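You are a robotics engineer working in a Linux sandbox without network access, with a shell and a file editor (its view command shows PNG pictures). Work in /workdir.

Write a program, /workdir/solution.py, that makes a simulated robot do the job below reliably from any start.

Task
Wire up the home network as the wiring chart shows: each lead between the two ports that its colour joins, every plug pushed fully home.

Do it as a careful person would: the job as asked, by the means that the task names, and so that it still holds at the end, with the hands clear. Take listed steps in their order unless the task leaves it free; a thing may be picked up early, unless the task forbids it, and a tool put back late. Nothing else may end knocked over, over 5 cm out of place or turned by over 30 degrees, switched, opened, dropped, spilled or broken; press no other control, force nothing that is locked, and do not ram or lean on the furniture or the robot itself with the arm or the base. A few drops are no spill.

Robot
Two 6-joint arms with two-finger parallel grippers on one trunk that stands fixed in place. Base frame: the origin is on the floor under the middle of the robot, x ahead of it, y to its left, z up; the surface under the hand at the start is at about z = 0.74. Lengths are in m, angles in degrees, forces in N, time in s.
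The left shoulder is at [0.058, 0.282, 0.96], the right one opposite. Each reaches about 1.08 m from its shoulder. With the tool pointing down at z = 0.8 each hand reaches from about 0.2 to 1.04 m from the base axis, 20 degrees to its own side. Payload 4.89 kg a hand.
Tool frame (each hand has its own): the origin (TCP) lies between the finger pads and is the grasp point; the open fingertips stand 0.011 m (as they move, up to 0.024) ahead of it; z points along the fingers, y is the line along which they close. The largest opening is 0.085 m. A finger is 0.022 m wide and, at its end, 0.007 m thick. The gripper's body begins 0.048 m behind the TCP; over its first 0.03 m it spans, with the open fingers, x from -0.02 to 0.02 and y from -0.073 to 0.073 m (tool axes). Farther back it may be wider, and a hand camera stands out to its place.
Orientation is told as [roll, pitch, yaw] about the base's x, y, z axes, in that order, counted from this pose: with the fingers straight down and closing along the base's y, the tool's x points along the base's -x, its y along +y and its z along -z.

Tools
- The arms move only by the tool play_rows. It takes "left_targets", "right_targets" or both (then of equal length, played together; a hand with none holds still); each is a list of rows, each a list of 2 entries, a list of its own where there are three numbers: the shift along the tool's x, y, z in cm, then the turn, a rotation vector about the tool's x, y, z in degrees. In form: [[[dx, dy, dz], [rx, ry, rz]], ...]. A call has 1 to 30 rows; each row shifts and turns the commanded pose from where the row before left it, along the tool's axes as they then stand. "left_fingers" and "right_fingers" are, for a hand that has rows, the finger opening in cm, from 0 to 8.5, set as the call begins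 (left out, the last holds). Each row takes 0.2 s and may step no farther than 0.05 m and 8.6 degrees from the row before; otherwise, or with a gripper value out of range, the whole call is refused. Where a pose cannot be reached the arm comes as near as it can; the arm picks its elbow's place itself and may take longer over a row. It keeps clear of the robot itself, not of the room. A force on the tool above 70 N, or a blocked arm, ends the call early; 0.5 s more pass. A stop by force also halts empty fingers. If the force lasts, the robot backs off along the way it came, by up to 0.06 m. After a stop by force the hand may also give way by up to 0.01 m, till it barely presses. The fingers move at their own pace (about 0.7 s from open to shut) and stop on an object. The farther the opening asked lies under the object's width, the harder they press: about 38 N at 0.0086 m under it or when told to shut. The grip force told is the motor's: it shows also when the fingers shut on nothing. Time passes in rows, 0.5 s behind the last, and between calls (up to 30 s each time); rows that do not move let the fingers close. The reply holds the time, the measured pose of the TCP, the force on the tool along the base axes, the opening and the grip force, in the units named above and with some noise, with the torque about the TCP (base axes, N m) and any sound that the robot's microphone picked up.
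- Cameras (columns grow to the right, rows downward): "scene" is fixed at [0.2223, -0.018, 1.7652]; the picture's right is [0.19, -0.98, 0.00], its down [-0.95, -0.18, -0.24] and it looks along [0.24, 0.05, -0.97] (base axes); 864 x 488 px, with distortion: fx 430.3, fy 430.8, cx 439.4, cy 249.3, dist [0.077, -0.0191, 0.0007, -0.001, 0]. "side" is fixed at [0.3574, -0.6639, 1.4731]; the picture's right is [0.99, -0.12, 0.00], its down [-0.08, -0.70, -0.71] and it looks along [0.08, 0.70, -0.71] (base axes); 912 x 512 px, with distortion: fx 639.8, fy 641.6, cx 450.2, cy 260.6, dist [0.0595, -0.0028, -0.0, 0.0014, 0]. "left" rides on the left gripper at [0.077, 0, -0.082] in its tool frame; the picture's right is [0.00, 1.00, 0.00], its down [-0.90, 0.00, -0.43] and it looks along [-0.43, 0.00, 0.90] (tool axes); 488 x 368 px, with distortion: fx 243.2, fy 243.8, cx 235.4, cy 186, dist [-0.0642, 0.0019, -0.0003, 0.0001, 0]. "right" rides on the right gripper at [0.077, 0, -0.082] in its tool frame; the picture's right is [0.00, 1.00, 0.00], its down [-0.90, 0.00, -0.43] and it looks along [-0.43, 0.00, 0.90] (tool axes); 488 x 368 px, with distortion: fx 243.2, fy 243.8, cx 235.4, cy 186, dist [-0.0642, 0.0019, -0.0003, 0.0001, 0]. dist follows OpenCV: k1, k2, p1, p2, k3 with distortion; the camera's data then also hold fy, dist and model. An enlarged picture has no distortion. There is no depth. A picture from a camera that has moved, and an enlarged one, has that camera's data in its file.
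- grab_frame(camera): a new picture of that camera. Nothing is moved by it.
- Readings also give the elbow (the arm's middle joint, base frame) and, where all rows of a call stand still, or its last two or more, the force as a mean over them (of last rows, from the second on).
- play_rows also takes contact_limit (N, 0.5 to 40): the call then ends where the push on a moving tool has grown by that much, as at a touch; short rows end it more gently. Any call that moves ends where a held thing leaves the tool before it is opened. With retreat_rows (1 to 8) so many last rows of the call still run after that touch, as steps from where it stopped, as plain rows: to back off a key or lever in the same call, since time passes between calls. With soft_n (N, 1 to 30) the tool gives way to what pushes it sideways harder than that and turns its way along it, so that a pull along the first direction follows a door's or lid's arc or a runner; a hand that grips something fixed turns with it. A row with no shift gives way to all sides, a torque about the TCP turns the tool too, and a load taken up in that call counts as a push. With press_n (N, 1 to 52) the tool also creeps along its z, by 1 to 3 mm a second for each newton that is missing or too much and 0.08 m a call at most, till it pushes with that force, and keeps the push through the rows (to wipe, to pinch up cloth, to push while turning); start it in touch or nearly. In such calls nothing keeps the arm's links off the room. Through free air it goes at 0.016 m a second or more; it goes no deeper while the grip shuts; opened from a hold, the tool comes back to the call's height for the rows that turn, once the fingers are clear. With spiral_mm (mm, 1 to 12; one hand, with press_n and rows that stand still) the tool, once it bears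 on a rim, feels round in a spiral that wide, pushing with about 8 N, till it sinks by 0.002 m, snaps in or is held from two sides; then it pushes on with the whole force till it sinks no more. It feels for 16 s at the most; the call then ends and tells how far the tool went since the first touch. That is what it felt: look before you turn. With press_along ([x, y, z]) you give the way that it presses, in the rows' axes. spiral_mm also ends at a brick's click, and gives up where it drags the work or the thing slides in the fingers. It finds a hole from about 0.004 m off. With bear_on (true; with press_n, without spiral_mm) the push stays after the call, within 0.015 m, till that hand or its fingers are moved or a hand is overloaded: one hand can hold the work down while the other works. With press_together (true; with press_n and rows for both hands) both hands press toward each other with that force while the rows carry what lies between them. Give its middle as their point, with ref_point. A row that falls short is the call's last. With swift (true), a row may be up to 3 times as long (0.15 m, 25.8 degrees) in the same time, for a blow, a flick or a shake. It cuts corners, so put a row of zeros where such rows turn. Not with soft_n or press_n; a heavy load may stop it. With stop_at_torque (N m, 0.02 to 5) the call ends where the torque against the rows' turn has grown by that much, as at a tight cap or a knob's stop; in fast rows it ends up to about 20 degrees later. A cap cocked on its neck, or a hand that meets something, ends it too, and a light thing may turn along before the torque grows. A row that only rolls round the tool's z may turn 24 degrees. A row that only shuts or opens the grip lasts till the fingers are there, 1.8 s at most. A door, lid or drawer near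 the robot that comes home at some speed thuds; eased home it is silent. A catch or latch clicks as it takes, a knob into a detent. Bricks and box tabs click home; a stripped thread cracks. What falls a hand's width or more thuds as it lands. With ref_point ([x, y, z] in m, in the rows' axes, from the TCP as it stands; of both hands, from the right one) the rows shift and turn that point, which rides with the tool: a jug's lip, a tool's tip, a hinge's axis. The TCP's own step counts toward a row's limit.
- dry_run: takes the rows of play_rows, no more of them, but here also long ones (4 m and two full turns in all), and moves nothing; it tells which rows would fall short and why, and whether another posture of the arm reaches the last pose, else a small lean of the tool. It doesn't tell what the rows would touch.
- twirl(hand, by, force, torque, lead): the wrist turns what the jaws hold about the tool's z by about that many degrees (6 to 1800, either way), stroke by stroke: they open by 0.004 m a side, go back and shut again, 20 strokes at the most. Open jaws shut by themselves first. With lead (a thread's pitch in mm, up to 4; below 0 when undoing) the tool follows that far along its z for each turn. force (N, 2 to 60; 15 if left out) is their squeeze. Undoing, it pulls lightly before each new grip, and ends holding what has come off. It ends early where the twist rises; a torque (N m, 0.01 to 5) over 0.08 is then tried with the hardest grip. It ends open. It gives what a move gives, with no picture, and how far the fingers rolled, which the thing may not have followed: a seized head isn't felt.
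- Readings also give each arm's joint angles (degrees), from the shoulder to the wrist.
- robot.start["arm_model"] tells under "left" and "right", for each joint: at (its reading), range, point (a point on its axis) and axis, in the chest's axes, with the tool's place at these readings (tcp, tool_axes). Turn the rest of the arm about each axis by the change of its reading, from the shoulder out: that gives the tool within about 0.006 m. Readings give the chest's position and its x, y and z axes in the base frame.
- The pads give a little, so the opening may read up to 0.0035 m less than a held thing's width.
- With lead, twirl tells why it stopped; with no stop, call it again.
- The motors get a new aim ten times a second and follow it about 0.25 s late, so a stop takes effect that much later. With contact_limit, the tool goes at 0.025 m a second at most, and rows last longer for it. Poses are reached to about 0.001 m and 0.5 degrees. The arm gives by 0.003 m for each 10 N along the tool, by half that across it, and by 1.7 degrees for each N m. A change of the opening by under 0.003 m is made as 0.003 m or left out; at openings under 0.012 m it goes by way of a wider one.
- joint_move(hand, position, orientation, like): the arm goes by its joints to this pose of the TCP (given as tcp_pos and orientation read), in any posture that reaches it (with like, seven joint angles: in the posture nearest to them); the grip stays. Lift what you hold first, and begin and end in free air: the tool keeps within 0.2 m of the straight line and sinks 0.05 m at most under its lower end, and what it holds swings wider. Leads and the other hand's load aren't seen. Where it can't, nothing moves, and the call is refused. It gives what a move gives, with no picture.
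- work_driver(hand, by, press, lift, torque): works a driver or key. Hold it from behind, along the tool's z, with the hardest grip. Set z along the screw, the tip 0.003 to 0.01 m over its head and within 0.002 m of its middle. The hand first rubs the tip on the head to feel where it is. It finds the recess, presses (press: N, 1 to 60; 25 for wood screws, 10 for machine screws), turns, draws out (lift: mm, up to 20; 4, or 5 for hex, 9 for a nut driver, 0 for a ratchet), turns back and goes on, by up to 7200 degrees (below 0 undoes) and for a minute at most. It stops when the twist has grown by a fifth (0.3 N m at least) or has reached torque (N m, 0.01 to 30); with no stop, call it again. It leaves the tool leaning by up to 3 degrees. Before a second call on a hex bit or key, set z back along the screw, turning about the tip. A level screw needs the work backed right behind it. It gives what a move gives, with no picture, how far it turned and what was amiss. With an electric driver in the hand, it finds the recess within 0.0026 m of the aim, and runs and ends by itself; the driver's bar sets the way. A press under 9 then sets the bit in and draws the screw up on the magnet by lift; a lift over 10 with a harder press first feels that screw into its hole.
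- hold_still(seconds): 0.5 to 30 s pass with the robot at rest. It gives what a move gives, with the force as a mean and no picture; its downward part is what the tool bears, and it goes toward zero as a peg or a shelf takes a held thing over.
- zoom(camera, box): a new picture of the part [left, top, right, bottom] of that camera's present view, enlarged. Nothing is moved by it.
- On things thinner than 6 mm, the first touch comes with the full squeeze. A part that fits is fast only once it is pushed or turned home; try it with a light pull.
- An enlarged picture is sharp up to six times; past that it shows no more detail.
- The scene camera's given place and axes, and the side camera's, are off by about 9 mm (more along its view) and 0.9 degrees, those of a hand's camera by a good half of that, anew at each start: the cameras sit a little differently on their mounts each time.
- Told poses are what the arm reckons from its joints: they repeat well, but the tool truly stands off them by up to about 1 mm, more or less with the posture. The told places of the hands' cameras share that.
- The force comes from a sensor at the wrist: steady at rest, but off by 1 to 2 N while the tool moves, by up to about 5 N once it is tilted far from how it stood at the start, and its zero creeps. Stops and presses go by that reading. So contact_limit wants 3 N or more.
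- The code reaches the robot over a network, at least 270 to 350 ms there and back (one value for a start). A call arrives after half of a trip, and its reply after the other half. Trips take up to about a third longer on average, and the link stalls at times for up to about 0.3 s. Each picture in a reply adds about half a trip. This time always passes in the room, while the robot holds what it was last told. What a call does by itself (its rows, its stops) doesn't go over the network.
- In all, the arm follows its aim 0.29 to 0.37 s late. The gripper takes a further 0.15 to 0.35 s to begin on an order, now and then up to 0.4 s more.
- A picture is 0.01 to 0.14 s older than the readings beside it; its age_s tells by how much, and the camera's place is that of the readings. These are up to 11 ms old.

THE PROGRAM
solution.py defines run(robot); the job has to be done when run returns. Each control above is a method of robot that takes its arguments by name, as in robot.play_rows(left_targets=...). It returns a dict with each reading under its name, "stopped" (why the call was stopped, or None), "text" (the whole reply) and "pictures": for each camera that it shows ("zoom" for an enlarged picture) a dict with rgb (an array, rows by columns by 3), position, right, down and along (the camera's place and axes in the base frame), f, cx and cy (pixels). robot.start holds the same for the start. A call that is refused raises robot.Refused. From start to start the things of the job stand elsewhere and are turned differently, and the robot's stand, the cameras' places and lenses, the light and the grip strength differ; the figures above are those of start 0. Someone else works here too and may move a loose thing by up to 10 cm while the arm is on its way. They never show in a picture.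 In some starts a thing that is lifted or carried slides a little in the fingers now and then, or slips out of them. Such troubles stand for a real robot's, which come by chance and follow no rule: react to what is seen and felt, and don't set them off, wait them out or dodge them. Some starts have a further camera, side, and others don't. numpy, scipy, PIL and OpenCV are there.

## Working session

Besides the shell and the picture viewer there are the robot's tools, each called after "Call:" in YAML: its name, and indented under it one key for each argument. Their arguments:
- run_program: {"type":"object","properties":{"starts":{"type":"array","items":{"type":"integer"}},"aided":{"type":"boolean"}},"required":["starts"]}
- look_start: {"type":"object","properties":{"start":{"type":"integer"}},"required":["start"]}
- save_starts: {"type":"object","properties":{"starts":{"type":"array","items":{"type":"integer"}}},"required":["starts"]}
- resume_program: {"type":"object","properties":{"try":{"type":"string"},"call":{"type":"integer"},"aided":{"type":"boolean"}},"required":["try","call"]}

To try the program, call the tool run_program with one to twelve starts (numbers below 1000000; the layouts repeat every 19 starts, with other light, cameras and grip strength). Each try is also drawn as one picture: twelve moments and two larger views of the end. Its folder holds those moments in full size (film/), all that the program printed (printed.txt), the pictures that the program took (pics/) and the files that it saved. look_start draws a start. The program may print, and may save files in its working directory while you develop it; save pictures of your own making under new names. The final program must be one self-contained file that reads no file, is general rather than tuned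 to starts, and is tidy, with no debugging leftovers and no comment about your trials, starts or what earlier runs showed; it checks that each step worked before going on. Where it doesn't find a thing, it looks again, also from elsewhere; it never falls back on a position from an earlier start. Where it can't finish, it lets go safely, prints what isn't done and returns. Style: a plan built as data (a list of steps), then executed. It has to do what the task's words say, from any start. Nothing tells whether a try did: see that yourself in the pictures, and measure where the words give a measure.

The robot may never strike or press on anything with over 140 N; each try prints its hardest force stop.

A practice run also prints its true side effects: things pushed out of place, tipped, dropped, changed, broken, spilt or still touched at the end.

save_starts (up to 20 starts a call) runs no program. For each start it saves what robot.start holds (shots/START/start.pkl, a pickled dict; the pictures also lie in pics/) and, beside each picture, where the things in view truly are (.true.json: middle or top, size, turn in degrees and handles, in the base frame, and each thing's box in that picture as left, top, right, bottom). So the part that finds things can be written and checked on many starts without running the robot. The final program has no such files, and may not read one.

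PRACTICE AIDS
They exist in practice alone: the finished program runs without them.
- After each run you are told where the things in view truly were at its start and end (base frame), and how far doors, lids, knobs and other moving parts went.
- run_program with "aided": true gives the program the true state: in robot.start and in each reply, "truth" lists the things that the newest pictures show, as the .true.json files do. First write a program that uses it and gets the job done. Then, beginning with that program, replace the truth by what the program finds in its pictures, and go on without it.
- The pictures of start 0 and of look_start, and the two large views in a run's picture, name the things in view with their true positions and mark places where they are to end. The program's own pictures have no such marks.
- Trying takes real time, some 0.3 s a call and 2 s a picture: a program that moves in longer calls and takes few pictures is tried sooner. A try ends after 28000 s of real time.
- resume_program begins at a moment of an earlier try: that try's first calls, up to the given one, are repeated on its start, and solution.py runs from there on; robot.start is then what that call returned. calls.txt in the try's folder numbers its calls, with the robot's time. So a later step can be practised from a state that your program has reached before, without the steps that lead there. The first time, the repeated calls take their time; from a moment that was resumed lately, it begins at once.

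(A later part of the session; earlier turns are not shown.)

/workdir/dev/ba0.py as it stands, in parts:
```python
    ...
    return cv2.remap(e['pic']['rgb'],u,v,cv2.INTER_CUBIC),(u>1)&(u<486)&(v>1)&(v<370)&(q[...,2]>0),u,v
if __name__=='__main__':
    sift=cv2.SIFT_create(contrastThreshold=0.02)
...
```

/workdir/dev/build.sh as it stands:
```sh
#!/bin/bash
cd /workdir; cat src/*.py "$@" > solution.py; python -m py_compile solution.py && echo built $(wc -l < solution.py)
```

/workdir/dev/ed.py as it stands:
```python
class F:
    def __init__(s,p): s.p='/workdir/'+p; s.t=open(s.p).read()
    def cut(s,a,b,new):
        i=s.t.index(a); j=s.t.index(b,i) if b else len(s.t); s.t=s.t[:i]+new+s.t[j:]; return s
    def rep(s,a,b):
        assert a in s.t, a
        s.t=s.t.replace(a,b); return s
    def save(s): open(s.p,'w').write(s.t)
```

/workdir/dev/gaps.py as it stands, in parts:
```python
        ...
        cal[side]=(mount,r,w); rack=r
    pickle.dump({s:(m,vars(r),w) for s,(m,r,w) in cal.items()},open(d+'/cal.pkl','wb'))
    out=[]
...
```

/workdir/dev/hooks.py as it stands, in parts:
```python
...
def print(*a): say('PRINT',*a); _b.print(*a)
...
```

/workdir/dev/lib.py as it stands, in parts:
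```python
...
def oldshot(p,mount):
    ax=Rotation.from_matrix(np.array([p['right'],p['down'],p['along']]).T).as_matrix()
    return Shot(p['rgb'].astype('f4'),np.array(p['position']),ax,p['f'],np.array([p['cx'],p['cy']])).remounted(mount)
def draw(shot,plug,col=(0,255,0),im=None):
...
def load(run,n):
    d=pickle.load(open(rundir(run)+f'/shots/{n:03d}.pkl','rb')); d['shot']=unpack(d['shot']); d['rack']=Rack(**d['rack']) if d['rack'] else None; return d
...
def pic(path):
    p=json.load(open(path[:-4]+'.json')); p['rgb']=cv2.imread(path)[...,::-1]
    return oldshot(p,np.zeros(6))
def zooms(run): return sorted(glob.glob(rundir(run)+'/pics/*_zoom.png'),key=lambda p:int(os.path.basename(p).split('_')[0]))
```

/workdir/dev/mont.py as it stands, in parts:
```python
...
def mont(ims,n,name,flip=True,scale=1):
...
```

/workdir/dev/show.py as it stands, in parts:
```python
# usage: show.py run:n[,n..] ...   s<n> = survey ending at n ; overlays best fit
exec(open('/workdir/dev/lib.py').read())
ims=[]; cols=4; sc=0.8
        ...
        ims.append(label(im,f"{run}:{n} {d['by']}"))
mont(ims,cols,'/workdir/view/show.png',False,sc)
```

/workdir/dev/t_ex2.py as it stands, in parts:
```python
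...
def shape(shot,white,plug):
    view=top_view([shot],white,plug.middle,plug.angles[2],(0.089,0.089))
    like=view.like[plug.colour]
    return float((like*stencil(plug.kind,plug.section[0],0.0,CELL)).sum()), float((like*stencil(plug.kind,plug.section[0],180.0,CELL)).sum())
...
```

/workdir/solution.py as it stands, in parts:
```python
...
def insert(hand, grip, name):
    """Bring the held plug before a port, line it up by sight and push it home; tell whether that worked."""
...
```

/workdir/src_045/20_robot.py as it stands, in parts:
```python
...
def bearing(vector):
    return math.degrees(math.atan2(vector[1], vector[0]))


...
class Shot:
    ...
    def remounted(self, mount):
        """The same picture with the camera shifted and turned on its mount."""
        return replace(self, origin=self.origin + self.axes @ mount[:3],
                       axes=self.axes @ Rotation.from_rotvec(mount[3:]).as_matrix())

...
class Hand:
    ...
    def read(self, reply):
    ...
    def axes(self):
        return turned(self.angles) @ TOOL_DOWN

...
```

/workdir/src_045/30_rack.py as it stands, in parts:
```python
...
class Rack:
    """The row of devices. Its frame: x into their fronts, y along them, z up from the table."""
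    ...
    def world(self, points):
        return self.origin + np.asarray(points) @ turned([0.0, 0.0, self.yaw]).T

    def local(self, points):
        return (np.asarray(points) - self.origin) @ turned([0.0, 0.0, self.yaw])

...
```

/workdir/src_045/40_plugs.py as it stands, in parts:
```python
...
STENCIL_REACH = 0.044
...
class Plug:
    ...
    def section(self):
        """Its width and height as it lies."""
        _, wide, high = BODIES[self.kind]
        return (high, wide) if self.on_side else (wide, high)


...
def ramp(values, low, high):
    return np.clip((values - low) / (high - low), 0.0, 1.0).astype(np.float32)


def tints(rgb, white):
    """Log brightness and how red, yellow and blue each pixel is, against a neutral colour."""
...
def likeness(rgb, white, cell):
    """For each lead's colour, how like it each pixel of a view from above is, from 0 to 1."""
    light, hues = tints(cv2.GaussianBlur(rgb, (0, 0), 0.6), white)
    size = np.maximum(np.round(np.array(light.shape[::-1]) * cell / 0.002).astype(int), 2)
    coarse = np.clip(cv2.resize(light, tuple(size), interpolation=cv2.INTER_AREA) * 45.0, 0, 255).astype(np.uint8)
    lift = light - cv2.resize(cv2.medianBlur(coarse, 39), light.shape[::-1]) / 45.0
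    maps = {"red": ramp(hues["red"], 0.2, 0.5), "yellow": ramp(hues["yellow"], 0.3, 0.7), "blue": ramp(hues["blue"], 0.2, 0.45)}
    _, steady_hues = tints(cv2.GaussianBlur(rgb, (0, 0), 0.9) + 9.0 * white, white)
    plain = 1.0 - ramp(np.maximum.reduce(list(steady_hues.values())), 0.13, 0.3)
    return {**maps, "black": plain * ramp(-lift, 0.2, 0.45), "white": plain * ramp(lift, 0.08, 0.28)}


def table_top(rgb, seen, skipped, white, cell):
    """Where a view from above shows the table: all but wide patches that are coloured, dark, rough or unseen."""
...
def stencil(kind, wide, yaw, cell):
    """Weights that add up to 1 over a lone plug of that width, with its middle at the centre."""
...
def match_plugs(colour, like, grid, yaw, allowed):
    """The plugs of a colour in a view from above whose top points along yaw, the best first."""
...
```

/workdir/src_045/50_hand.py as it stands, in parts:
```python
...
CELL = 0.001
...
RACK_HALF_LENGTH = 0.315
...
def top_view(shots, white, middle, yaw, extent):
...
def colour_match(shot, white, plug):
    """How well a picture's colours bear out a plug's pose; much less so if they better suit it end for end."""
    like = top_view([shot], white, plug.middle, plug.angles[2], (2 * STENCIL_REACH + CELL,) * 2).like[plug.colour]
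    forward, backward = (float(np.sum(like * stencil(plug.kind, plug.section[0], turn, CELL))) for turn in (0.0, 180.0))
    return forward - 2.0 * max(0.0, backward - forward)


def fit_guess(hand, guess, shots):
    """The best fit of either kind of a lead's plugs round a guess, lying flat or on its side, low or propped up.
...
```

```bash
cd /workdir && nproc && cat > dev/t_black.py <<'EOF'
exec(open('/workdir/dev/lib.py').read())
from multiprocessing import Pool
cv2.setNumThreads(1)
class H: pass
def variant(lo,hi,floor,size):
    def black(rgb,white,cell=0.001):
        light,hues=tints(cv2.GaussianBlur(rgb,(0,0),0.6),white)
        sz=np.maximum(np.round(np.array(light.shape[::-1])*cell/0.002).astype(int),2)
        coarse=np.clip(cv2.resize(light,tuple(sz),interpolation=cv2.INTER_AREA)*45.0,0,255).astype(np.uint8)
        lift=light-cv2.resize(cv2.medianBlur(coarse,39),light.shape[::-1])/45.0
        _,st=tints(cv2.GaussianBlur(rgb,(0,0),0.9)+9.0*white,white)
        plain=1.0-ramp(np.maximum.reduce(list(st.values())),0.13,0.3)
        depth=cv2.dilate(cv2.blur(-lift,(5,5)),np.ones((size,size)))
        return plain*ramp(-lift/np.maximum(depth,floor),lo,hi)
    return black
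V=[variant(0.2/9,0.45/9,9,3),variant(0.3,0.64,0.7,21),variant(0.4,0.75,0.55,21),variant(0.5,0.8,0.5,21),variant(0.5,0.8,0.5,13)]
def cm(shot,w,p,black):
    v=top_view([shot],w,p.middle,p.angles[2],(2*STENCIL_REACH+CELL,)*2); like=black(v.rgb,w)
    f,b=(float(np.sum(like*stencil(p.kind,p.section[0],t,CELL))) for t in (0.,180.)); return f-2*max(0,b-f)
def one(d):
    run=os.path.basename(d).replace('_start','/'); Z=zooms(run); num=lambda p:int(os.path.basename(p).split('_')[0])
    cal=pickle.load(open(d+'/cal.pkl','rb')); meta=[json.load(open(p[:-4]+'.json')) for p in Z]; out=[]
    same=lambda i,j:np.allclose(meta[i]['position'],meta[j]['position'],atol=0.002)
    for i in range(20,len(Z)-6):
        if all(same(i,i+k) for k in range(4)) and not same(i,i+4) and abs(meta[i+4]['position'][2]-meta[i+5]['position'][2]-0.02)<0.003:
            side='left' if meta[i]['position'][1]>cal['left'][1]['origin'][1] else 'right'
            if num(Z[i+4])-num(Z[i+3])>7: side='left' if side=='right' else 'right'
            m,r,w=cal[side]; h=H(); h.rack=Rack(**r); h.white=w
            shots=[pic(p).remounted(m) for p in Z[i+4:i+6]]; s=shots[1]
            ray=s.axes@np.r_[(np.array(s.rgb.shape[1::-1])/2-s.centre)/s.focal,1]; mid=s.origin+ray*(0.747-s.origin[2])/ray[2]
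            yaw=bearing(s.axes[:,2]); view=top_view([s],w,mid,yaw,(0.13,0.13)); near=view.seen&(np.linalg.norm(view.grid-mid,axis=-1)<0.02)
            gs=match_plugs('black',view.like['black'],view.grid,yaw,near)[:2]+match_plugs('black',V[3](view.rgb,w),view.grid,yaw,near)[:1]
            for k,g in enumerate(gs):
                f=fit_guess(h,g,shots); c=colour_match(s,w,f)
                out.append((run,num(Z[i+5]),k-len(gs),2*f.score-c,[cm(s,w,f,b) for b in V],h.rack.local(f.middle)))
    return out
if __name__=='__main__':
    R=sum(Pool(6).map(one,sorted(glob.glob('/workdir/runs/045_start*'))),[])
    pickle.dump(R,open('/tmp/black.pkl','wb'))
    seen=set()
    for run,n,k,e,cs,pos in R:
        key=(run,n,tuple((pos[:2]/0.006).round()))
        if key in seen or (e+max(cs))/2<0.4: continue
        seen.add(key); print(run,n,k,f'e{e:.2f}',' '.join(f'{c:.2f}' for c in cs),pos.round(3))
EOF
timeout 570 python dev/t_black.py | awk '{print}' | sort -t'e' -k2,2r | cut -c1-90
```

```text
2
045/76 368 -3 e0.99 0.97 0.98 0.94 0.90 0.93 [-0.189  0.229  0.005]
045/79 209 -3 e0.98 0.97 0.98 0.94 0.90 0.93 [-0.177  0.224  0.006]
045/73 274 -3 e0.96 0.96 0.97 0.93 0.88 0.92 [-0.17   0.221  0.006]
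045/87 133 -3 e0.94 0.96 0.96 0.96 0.94 0.94 [-0.115  0.21   0.005]
045/96 299 -3 e0.94 0.90 0.94 0.91 0.86 0.88 [-0.148  0.126 -0.002]
045/96 299 -2 e0.91 0.95 0.97 0.95 0.93 0.94 [-0.131  0.139 -0.002]
045/97 399 -3 e0.91 0.90 0.98 0.95 0.91 0.94 [-0.147  0.143  0.005]
045/108 236 -3 e0.88 0.91 0.96 0.90 0.83 0.86 [-0.157  0.254  0.005]
045/79 173 -3 e0.86 0.99 0.97 0.93 0.88 0.91 [-0.143  0.186  0.007]
045/96 317 -3 e0.86 0.96 0.97 0.96 0.93 0.94 [-0.12   0.127  0.005]
045/76 334 -3 e0.85 0.96 0.97 0.93 0.88 0.92 [-0.152  0.211  0.006]
045/131 385 -3 e0.83 0.78 0.89 0.85 0.78 0.82 [-0.268 -0.058  0.006]
045/87 107 -3 e0.82 0.93 0.96 0.96 0.95 0.94 [-0.044  0.207  0.005]
045/108 272 -3 e0.82 0.88 0.94 0.87 0.78 0.84 [-0.195  0.243  0.005]
045/96 880 -3 e0.82 0.79 0.92 0.88 0.82 0.86 [-0.191  0.014 -0.003]
045/71 492 -3 e0.81 0.94 0.94 0.88 0.81 0.87 [-0.187  0.278  0.006]
045/87 169 -3 e0.81 0.87 0.95 0.95 0.94 0.94 [-0.147  0.213  0.005]
045/131 467 -3 e0.80 0.74 0.92 0.87 0.79 0.88 [-0.066 -0.04   0.007]
045/85 236 -3 e0.78 0.95 0.95 0.91 0.86 0.89 [-0.19   0.236  0.004]
045/83 356 -3 e0.78 0.93 0.98 0.97 0.95 0.95 [-0.142  0.183  0.006]
045/75 386 -3 e0.78 0.89 0.99 0.98 0.97 0.97 [-0.183  0.223  0.006]
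045/131 493 -3 e0.78 0.76 0.94 0.97 0.96 0.96 [-0.203  0.057  0.006]
045/87 84 -3 e0.77 0.94 0.97 0.96 0.95 0.95 [-0.083  0.214  0.005]
045/96 580 -2 e0.76 0.47 0.64 0.67 0.69 0.63 [-0.006 -0.003  0.008]
045/75 351 -3 e0.75 0.91 0.97 0.96 0.93 0.94 [-0.147  0.207  0.   ]
045/83 390 -3 e0.73 0.95 0.96 0.96 0.96 0.95 [-0.186  0.138  0.005]
045/73 239 -3 e0.73 0.93 0.97 0.92 0.87 0.90 [-0.13   0.194  0.003]
045/85 201 -3 e0.72 0.93 0.93 0.89 0.83 0.87 [-0.15   0.259  0.006]
045/97 438 -3 e0.72 0.90 0.96 0.94 0.90 0.93 [-0.266  0.217  0.015]
045/87 193 -3 e0.68 0.92 0.96 0.95 0.95 0.95 [-0.189  0.127  0.007]
045/87 212 -3 e0.68 0.89 0.95 0.96 0.96 0.95 [-0.2    0.097  0.006]
045/96 553 -1 e0.68 0.71 0.90 0.92 0.90 0.91 [-0.004 -0.02   0.009]
045/71 458 -3 e0.67 0.94 0.93 0.86 0.79 0.84 [-0.135  0.261  0.021]
045/108 272 -2 e0.67 0.88 0.94 0.87 0.79 0.83 [-0.195  0.242  0.007]
045/96 370 -2 e0.67 0.33 0.62 0.63 0.64 0.61 [-0.006 -0.005  0.009]
045/96 452 -1 e0.67 0.27 0.62 0.63 0.64 0.61 [-0.006 -0.005  0.009]
045/96 462 -3 e0.66 0.46 0.52 0.50 0.49 0.48 [-0.006 -0.005  0.008]
045/71 458 -2 e0.65 0.94 0.93 0.86 0.79 0.84 [-0.136  0.26   0.024]
045/71 458 -1 e0.65 0.93 0.92 0.86 0.79 0.84 [-0.135  0.261  0.02 ]
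045/96 431 -3 e0.62 0.33 0.31 0.11 -0.06 0.13 [-0.007 -0.006  0.008]
045/131 422 -3 e0.60 0.63 0.71 0.73 0.73 0.73 [-0.064  0.13   0.007]
045/96 597 -2 e0.59 0.44 0.57 0.58 0.60 0.58 [-0.006 -0.01   0.009]
045/96 563 -3 e0.58 0.75 0.67 0.59 0.49 0.60 [-0.003 -0.02   0.009]
045/96 420 -2 e0.55 0.28 0.62 0.63 0.63 0.61 [-0.008  0.009  0.001]
045/96 842 -1 e0.51 0.73 0.82 0.81 0.78 0.80 [-0.071 -0.015  0.001]
045/131 467 -2 e0.45 0.76 0.92 0.86 0.77 0.86 [-0.066 -0.038  0.01 ]
045/131 444 -3 e0.44 0.66 0.74 0.76 0.73 0.76 [-0.071  0.142  0.01 ]
045/96 353 -3 e0.44 0.64 0.56 0.42 0.29 0.61 [-0.005 -0.015  0.01 ]
045/96 863 -3 e0.41 0.79 0.94 0.91 0.87 0.88 [-0.145 -0.001  0.003]
045/96 391 -2 e0.38 0.58 0.62 0.52 0.28 0.57 [-0.004 -0.022  0.001]
045/96 420 -3 e0.36 0.64 0.46 0.39 0.36 0.37 [-0.008 -0.014  0.024]
045/96 370 -3 e0.36 0.59 0.45 0.39 0.37 0.38 [-0.006 -0.025  0.03 ]
045/96 391 -3 e0.36 0.58 0.60 0.29 0.05 0.41 [-0.004 -0.019  0.002]
045/96 452 -3 e0.35 0.58 0.44 0.39 0.36 0.37 [-0.006 -0.026  0.03 ]
045/96 431 -2 e0.35 0.50 0.50 0.48 0.45 0.46 [-0.008 -0.021  0.009]
045/96 580 -3 e0.34 0.55 0.20 0.11 0.07 0.11 [-0.004 -0.03   0.024]
045/96 880 -2 e0.32 0.83 0.87 0.81 0.73 0.75 [-0.206  0.013  0.028]
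045/75 674 -3 e0.22 0.59 0.49 0.46 0.45 0.44 [-0.217  0.162  0.011]
```

```bash
cd /workdir && cat > dev/t_black2.py <<'EOF'
exec(open('/workdir/dev/t_black.py').read().split("def one")[0])
ims=[]; rows=[]
for d in sorted(glob.glob('/workdir/runs/045_start*')):
    run=os.path.basename(d).replace('_start','/'); Z=zooms(run); num=lambda p:int(os.path.basename(p).split('_')[0])
    cal=pickle.load(open(d+'/cal.pkl','rb')); meta=[json.load(open(p[:-4]+'.json')) for p in Z]
    same=lambda i,j:np.allclose(meta[i]['position'],meta[j]['position'],atol=0.002)
    G=[i for i in range(20,len(Z)-4) if all(same(i,i+k) for k in range(4)) and not same(i,i+4)]
    pick_=[G[0],G[len(G)//3]]+([i for i in G if num(Z[i]) in (363,455,764,823)] if run=='045/96' else [])
    for i in pick_:
        side='left' if meta[i]['position'][1]>cal['left'][1]['origin'][1] else 'right'
        m,r,w=cal[side]; rack=Rack(**r); shots=[pic(p).remounted(m) for p in Z[i:i+4]]
        v=top_view(shots,w,rack.world([-0.18,0,0.007]),rack.yaw,(0.44,0.92))
        x,y,_=np.moveaxis(rack.local(v.grid),-1,0); beside=np.abs(y)>RACK_HALF_LENGTH
        t=table_top(v.rgb,v.seen,~beside&(x>-0.03),w,CELL); t=np.where(beside,t,np.logical_or.accumulate(t[::-1])[::-1]&(x<0.002))
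        new=V[1](v.rgb,w); res=[match_plugs('black',L,v.grid,rack.yaw,t) for L in (v.like['black'],new)]
        print(run,num(Z[i]),' | '.join(' '.join(f"{p.score:.2f}@{1000*rack.local(p.middle)[0]:.0f},{1000*rack.local(p.middle)[1]:.0f}" for p in R[:3]) for R in res))
        if (run,num(Z[i])) in (('045/96',363),('045/96',764)) or (run in('045/131',) and i==G[len(G)//3]):
            ims+=[cv2.resize(np.dstack([L*255]*3)[:360,100:800].astype('u1'),None,fx=0.75,fy=0.75) for L in (v.like['black'],new)]
mont(ims,2,'/workdir/view/show.png',False)
EOF
timeout 570 python dev/t_black2.py
```

```text
045/108 76 0.88@-196,240 0.88@-158,252 0.65@-198,253 | 0.94@-196,241 0.92@-158,253 0.60@-192,228
045/108 265 0.90@-196,242 0.71@-193,229 0.65@2,285 | 0.94@-195,241 0.61@-86,185 0.61@-198,254
045/131 76 0.91@-205,251 0.87@-168,269 0.64@-208,264 | 0.97@-205,252 0.92@-168,269 0.61@-200,239
045/131 244 0.94@-168,269 0.90@-206,253 0.66@-201,240 | 0.98@-168,270 0.97@-206,254 0.66@-202,241
045/71 82 0.91@-145,270 0.91@-187,272 0.67@-146,257 | 0.88@-145,271 0.82@-186,275 0.59@-146,258
045/71 209 0.91@-145,269 0.88@-185,273 0.67@-188,260 | 0.86@-145,270 0.83@-184,275 0.58@-143,283
045/73 76 0.94@-130,195 0.93@-166,216 0.74@-170,203 | 0.97@-130,195 0.95@-166,214 0.63@-132,182
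045/73 228 0.93@-130,195 0.93@-166,214 0.69@-132,182 | 0.94@-129,196 0.94@-165,216 0.66@-170,203
045/75 82 0.92@-181,223 0.90@-147,243 0.70@-174,212 | 0.97@-181,223 0.96@-147,244 0.69@-174,212
045/75 294 0.90@-140,212 0.86@-180,223 0.68@-141,199 | 0.97@-180,222 0.93@-139,212 0.66@-179,209
045/76 76 0.92@-152,211 0.88@-188,228 0.66@-191,215 | 0.93@-188,228 0.92@-151,213 0.62@-157,201
045/76 181 0.92@-152,212 0.89@-188,228 0.65@-157,199 | 0.92@-151,213 0.92@-188,228 0.62@-157,201
045/79 82 0.90@-179,202 0.90@-141,187 0.70@-185,190 | 0.91@-179,202 0.90@-140,188 0.62@-146,176
045/79 265 0.62@1,281 0.53@-226,181 0.52@-186,178 | 0.62@-16,148 0.60@1,284 0.47@-238,187
045/83 82 0.93@-134,228 0.92@-174,234 0.73@-137,215 | 0.97@-173,236 0.96@-134,228 0.69@-176,223
045/83 190 0.94@-135,227 0.94@-174,236 0.67@-176,223 | 0.95@-134,229 0.95@-173,238 0.69@-176,225
045/85 81 0.86@-154,253 0.84@-189,233 0.67@-148,241 | 0.90@-154,253 0.90@-189,234 0.62@-148,241
045/85 287 0.66@-70,87 0.61@-92,160 0.58@-71,74 | 0.60@-70,87 0.60@-15,148 0.55@2,283
045/87 76 0.92@-44,209 0.90@-84,215 0.75@-47,196 | 0.96@-44,208 0.96@-84,214 0.70@-47,195
045/87 205 0.93@-201,99 0.70@-194,88 0.65@-76,178 | 0.92@-201,99 0.63@-194,88 0.61@2,285
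045/96 82 0.93@-154,288 0.88@-194,287 0.70@-155,275 | 0.94@-155,287 0.93@-194,289 0.67@-193,276
045/96 394 0.70@-7,-1 0.66@-10,-14 0.58@-12,284 | 0.75@-9,-9 0.61@-4,4 0.59@1,283
045/96 363 0.70@-9,-5 0.59@-12,284 0.58@-4,8 | 0.76@-9,-8 0.60@1,283 0.59@-4,5
045/96 455 0.74@-9,-7 0.65@1,278 0.65@-12,276 | 0.73@-9,-8 0.64@1,274 0.60@-12,276
045/96 764 0.63@-77,-28 0.59@-12,284 0.59@-71,108 | 0.58@1,282 0.54@-12,284 0.53@-32,277
045/96 823 0.70@-143,-35 0.67@-86,-23 0.65@1,275 | 0.66@-85,-23 0.65@1,275 0.58@-182,-23
045/97 82 0.90@-207,174 0.87@-245,188 0.67@-204,187 | 0.96@-206,177 0.91@-244,190 0.68@-209,164
045/97 213 0.93@-265,200 0.92@-219,202 0.69@-225,190 | 0.96@-265,200 0.95@-219,202 0.63@-225,190
```

View /workdir/view/show.png

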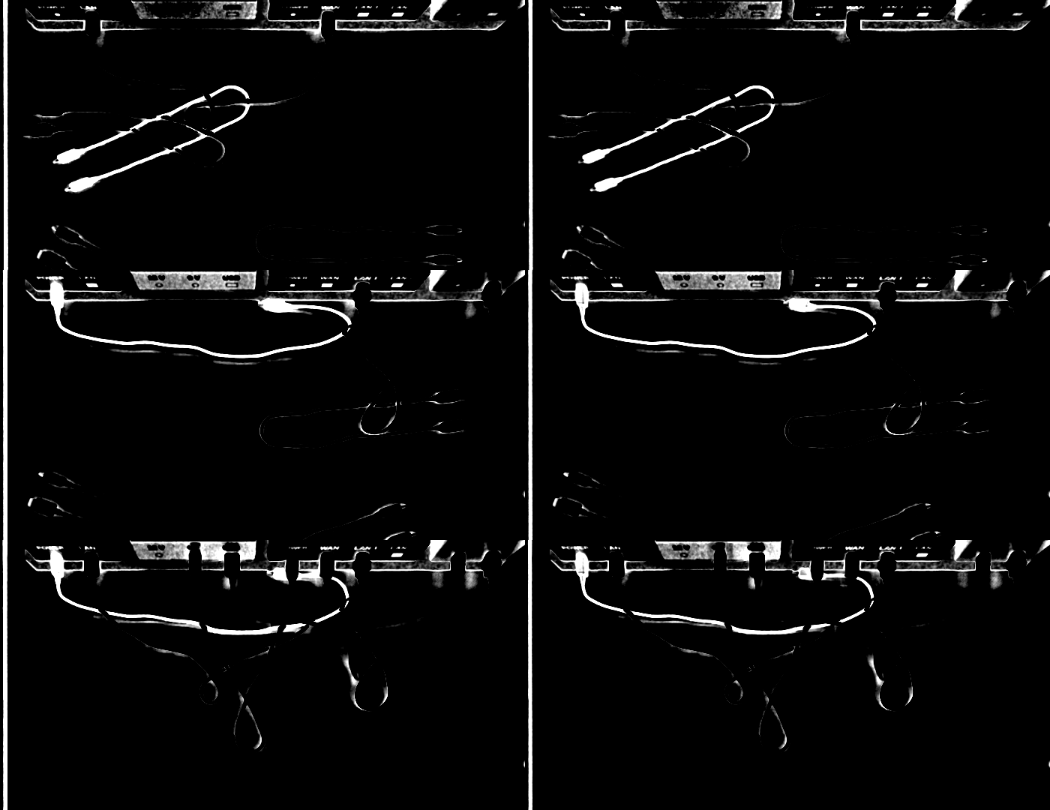

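```bash
cd /workdir && grep -n "likeness(" src/*.py && cat > /tmp/e3.py <<'EOF'
import sys; sys.path.insert(0,'/workdir/dev')
from ed import F
F('src/40_plugs.py').rep('''    """For each lead's colour, how like it each pixel of a view from above is, from 0 to 1."""
''','''    """For each lead's colour, how like it each pixel of a view from above is, from 0 to 1.

    Black is judged against the darkest spot nearby, which tells it from a shadow.
    """
''').rep('''    return {**maps, "black": plain * ramp(-lift, 0.2, 0.45), "white": plain * ramp(lift, 0.08, 0.28)}''',
'''    darkest = cv2.dilate(cv2.blur(-lift, (round(0.005 / cell),) * 2), np.ones((round(0.021 / cell),) * 2))
    return {**maps, "black": plain * ramp(-lift / np.maximum(darkest, 0.7), 0.3, 0.64), "white": plain * ramp(lift, 0.08, 0.28)}''').save()
EOF
python /tmp/e3.py && dev/build.sh && cp solution.py dev/solution_046.py && sed -i 's/^    ims+=.*//' dev/t_96.py && sed -i 's/^mont.*//' dev/t_96.py && python dev/t_96.py | cut -c1-110
```

```text
src/40_plugs.py:52:def likeness(rgb, white, cell):
src/50_hand.py:103:    return View(grid, rgb, seen, likeness(rgb, white, CELL))
built 1622
right 351 353 89.43157070478885 [(0.66, array([0.651, 0.007, 0.747]), np.float64(-91.0)), (0.63, array([ 0.65 
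    0.57 edge 0.48 col 0.65 [-0.0067 -0.0034  0.0092] [  2.  -4. -90.]
    0.51 edge 0.37 col 0.65 [-0.0069 -0.0042  0.0094] [ 7. -3. 85.]
    0.54 edge 0.44 col 0.65 [-0.007  -0.0036  0.0084] [-0. -6. 86.]
left 368 370 89.7221523469572 [(0.73, array([0.652, 0.007, 0.747]), np.float64(80.0)), (0.69, array([ 0.649, -
    0.65 edge 0.67 col 0.62 [-0.0062 -0.0051  0.0087] [-1. 15. 76.]
    0.59 edge 0.56 col 0.62 [-0.0063 -0.0055  0.0092] [-0. 14. 76.]
    0.65 edge 0.69 col 0.62 [-0.0064 -0.0054  0.0092] [ 3. 14. 77.]
left 418 420 89.86136616462355 [(0.72, array([0.652, 0.007, 0.747]), np.float64(80.0)), (0.68, array([ 0.649, 
    0.63 edge 0.64 col 0.62 [-0.0063 -0.0049  0.008 ] [-0. 15. 76.]
    0.49 edge 0.37 col 0.61 [-0.0068 -0.0067  0.0098] [-2.  0. 77.]
    0.62 edge 0.63 col 0.61 [-0.0064 -0.0053  0.0086] [ 1. 14. 77.]
left 450 452 89.8742686322179 [(0.71, array([0.652, 0.007, 0.747]), np.float64(80.0)), (0.67, array([ 0.649, -
    0.64 edge 0.67 col 0.62 [-0.006  -0.005   0.0086] [-0. 15. 76.]
    0.61 edge 0.6 col 0.61 [-0.0061 -0.0055  0.0093] [ 0. 13. 76.]
    0.63 edge 0.64 col 0.63 [-0.0061 -0.0053  0.009 ] [ 0. 14. 77.]
left 460 462 99.81912231706153 [(0.71, array([ 0.648, -0.004,  0.747]), np.float64(80.0)), (0.68, array([ 0.64
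    0.62 edge 0.73 col 0.52 [-0.006  -0.0051  0.0086] [-1. 14. 76.]
    0.42 edge 0.28 col 0.56 [-0.0056 -0.0281  0.03  ] [  0.   6. -92.]
    0.56 edge 0.6 col 0.52 [-0.0061 -0.005   0.0085] [ 1. 14. 77.]
```

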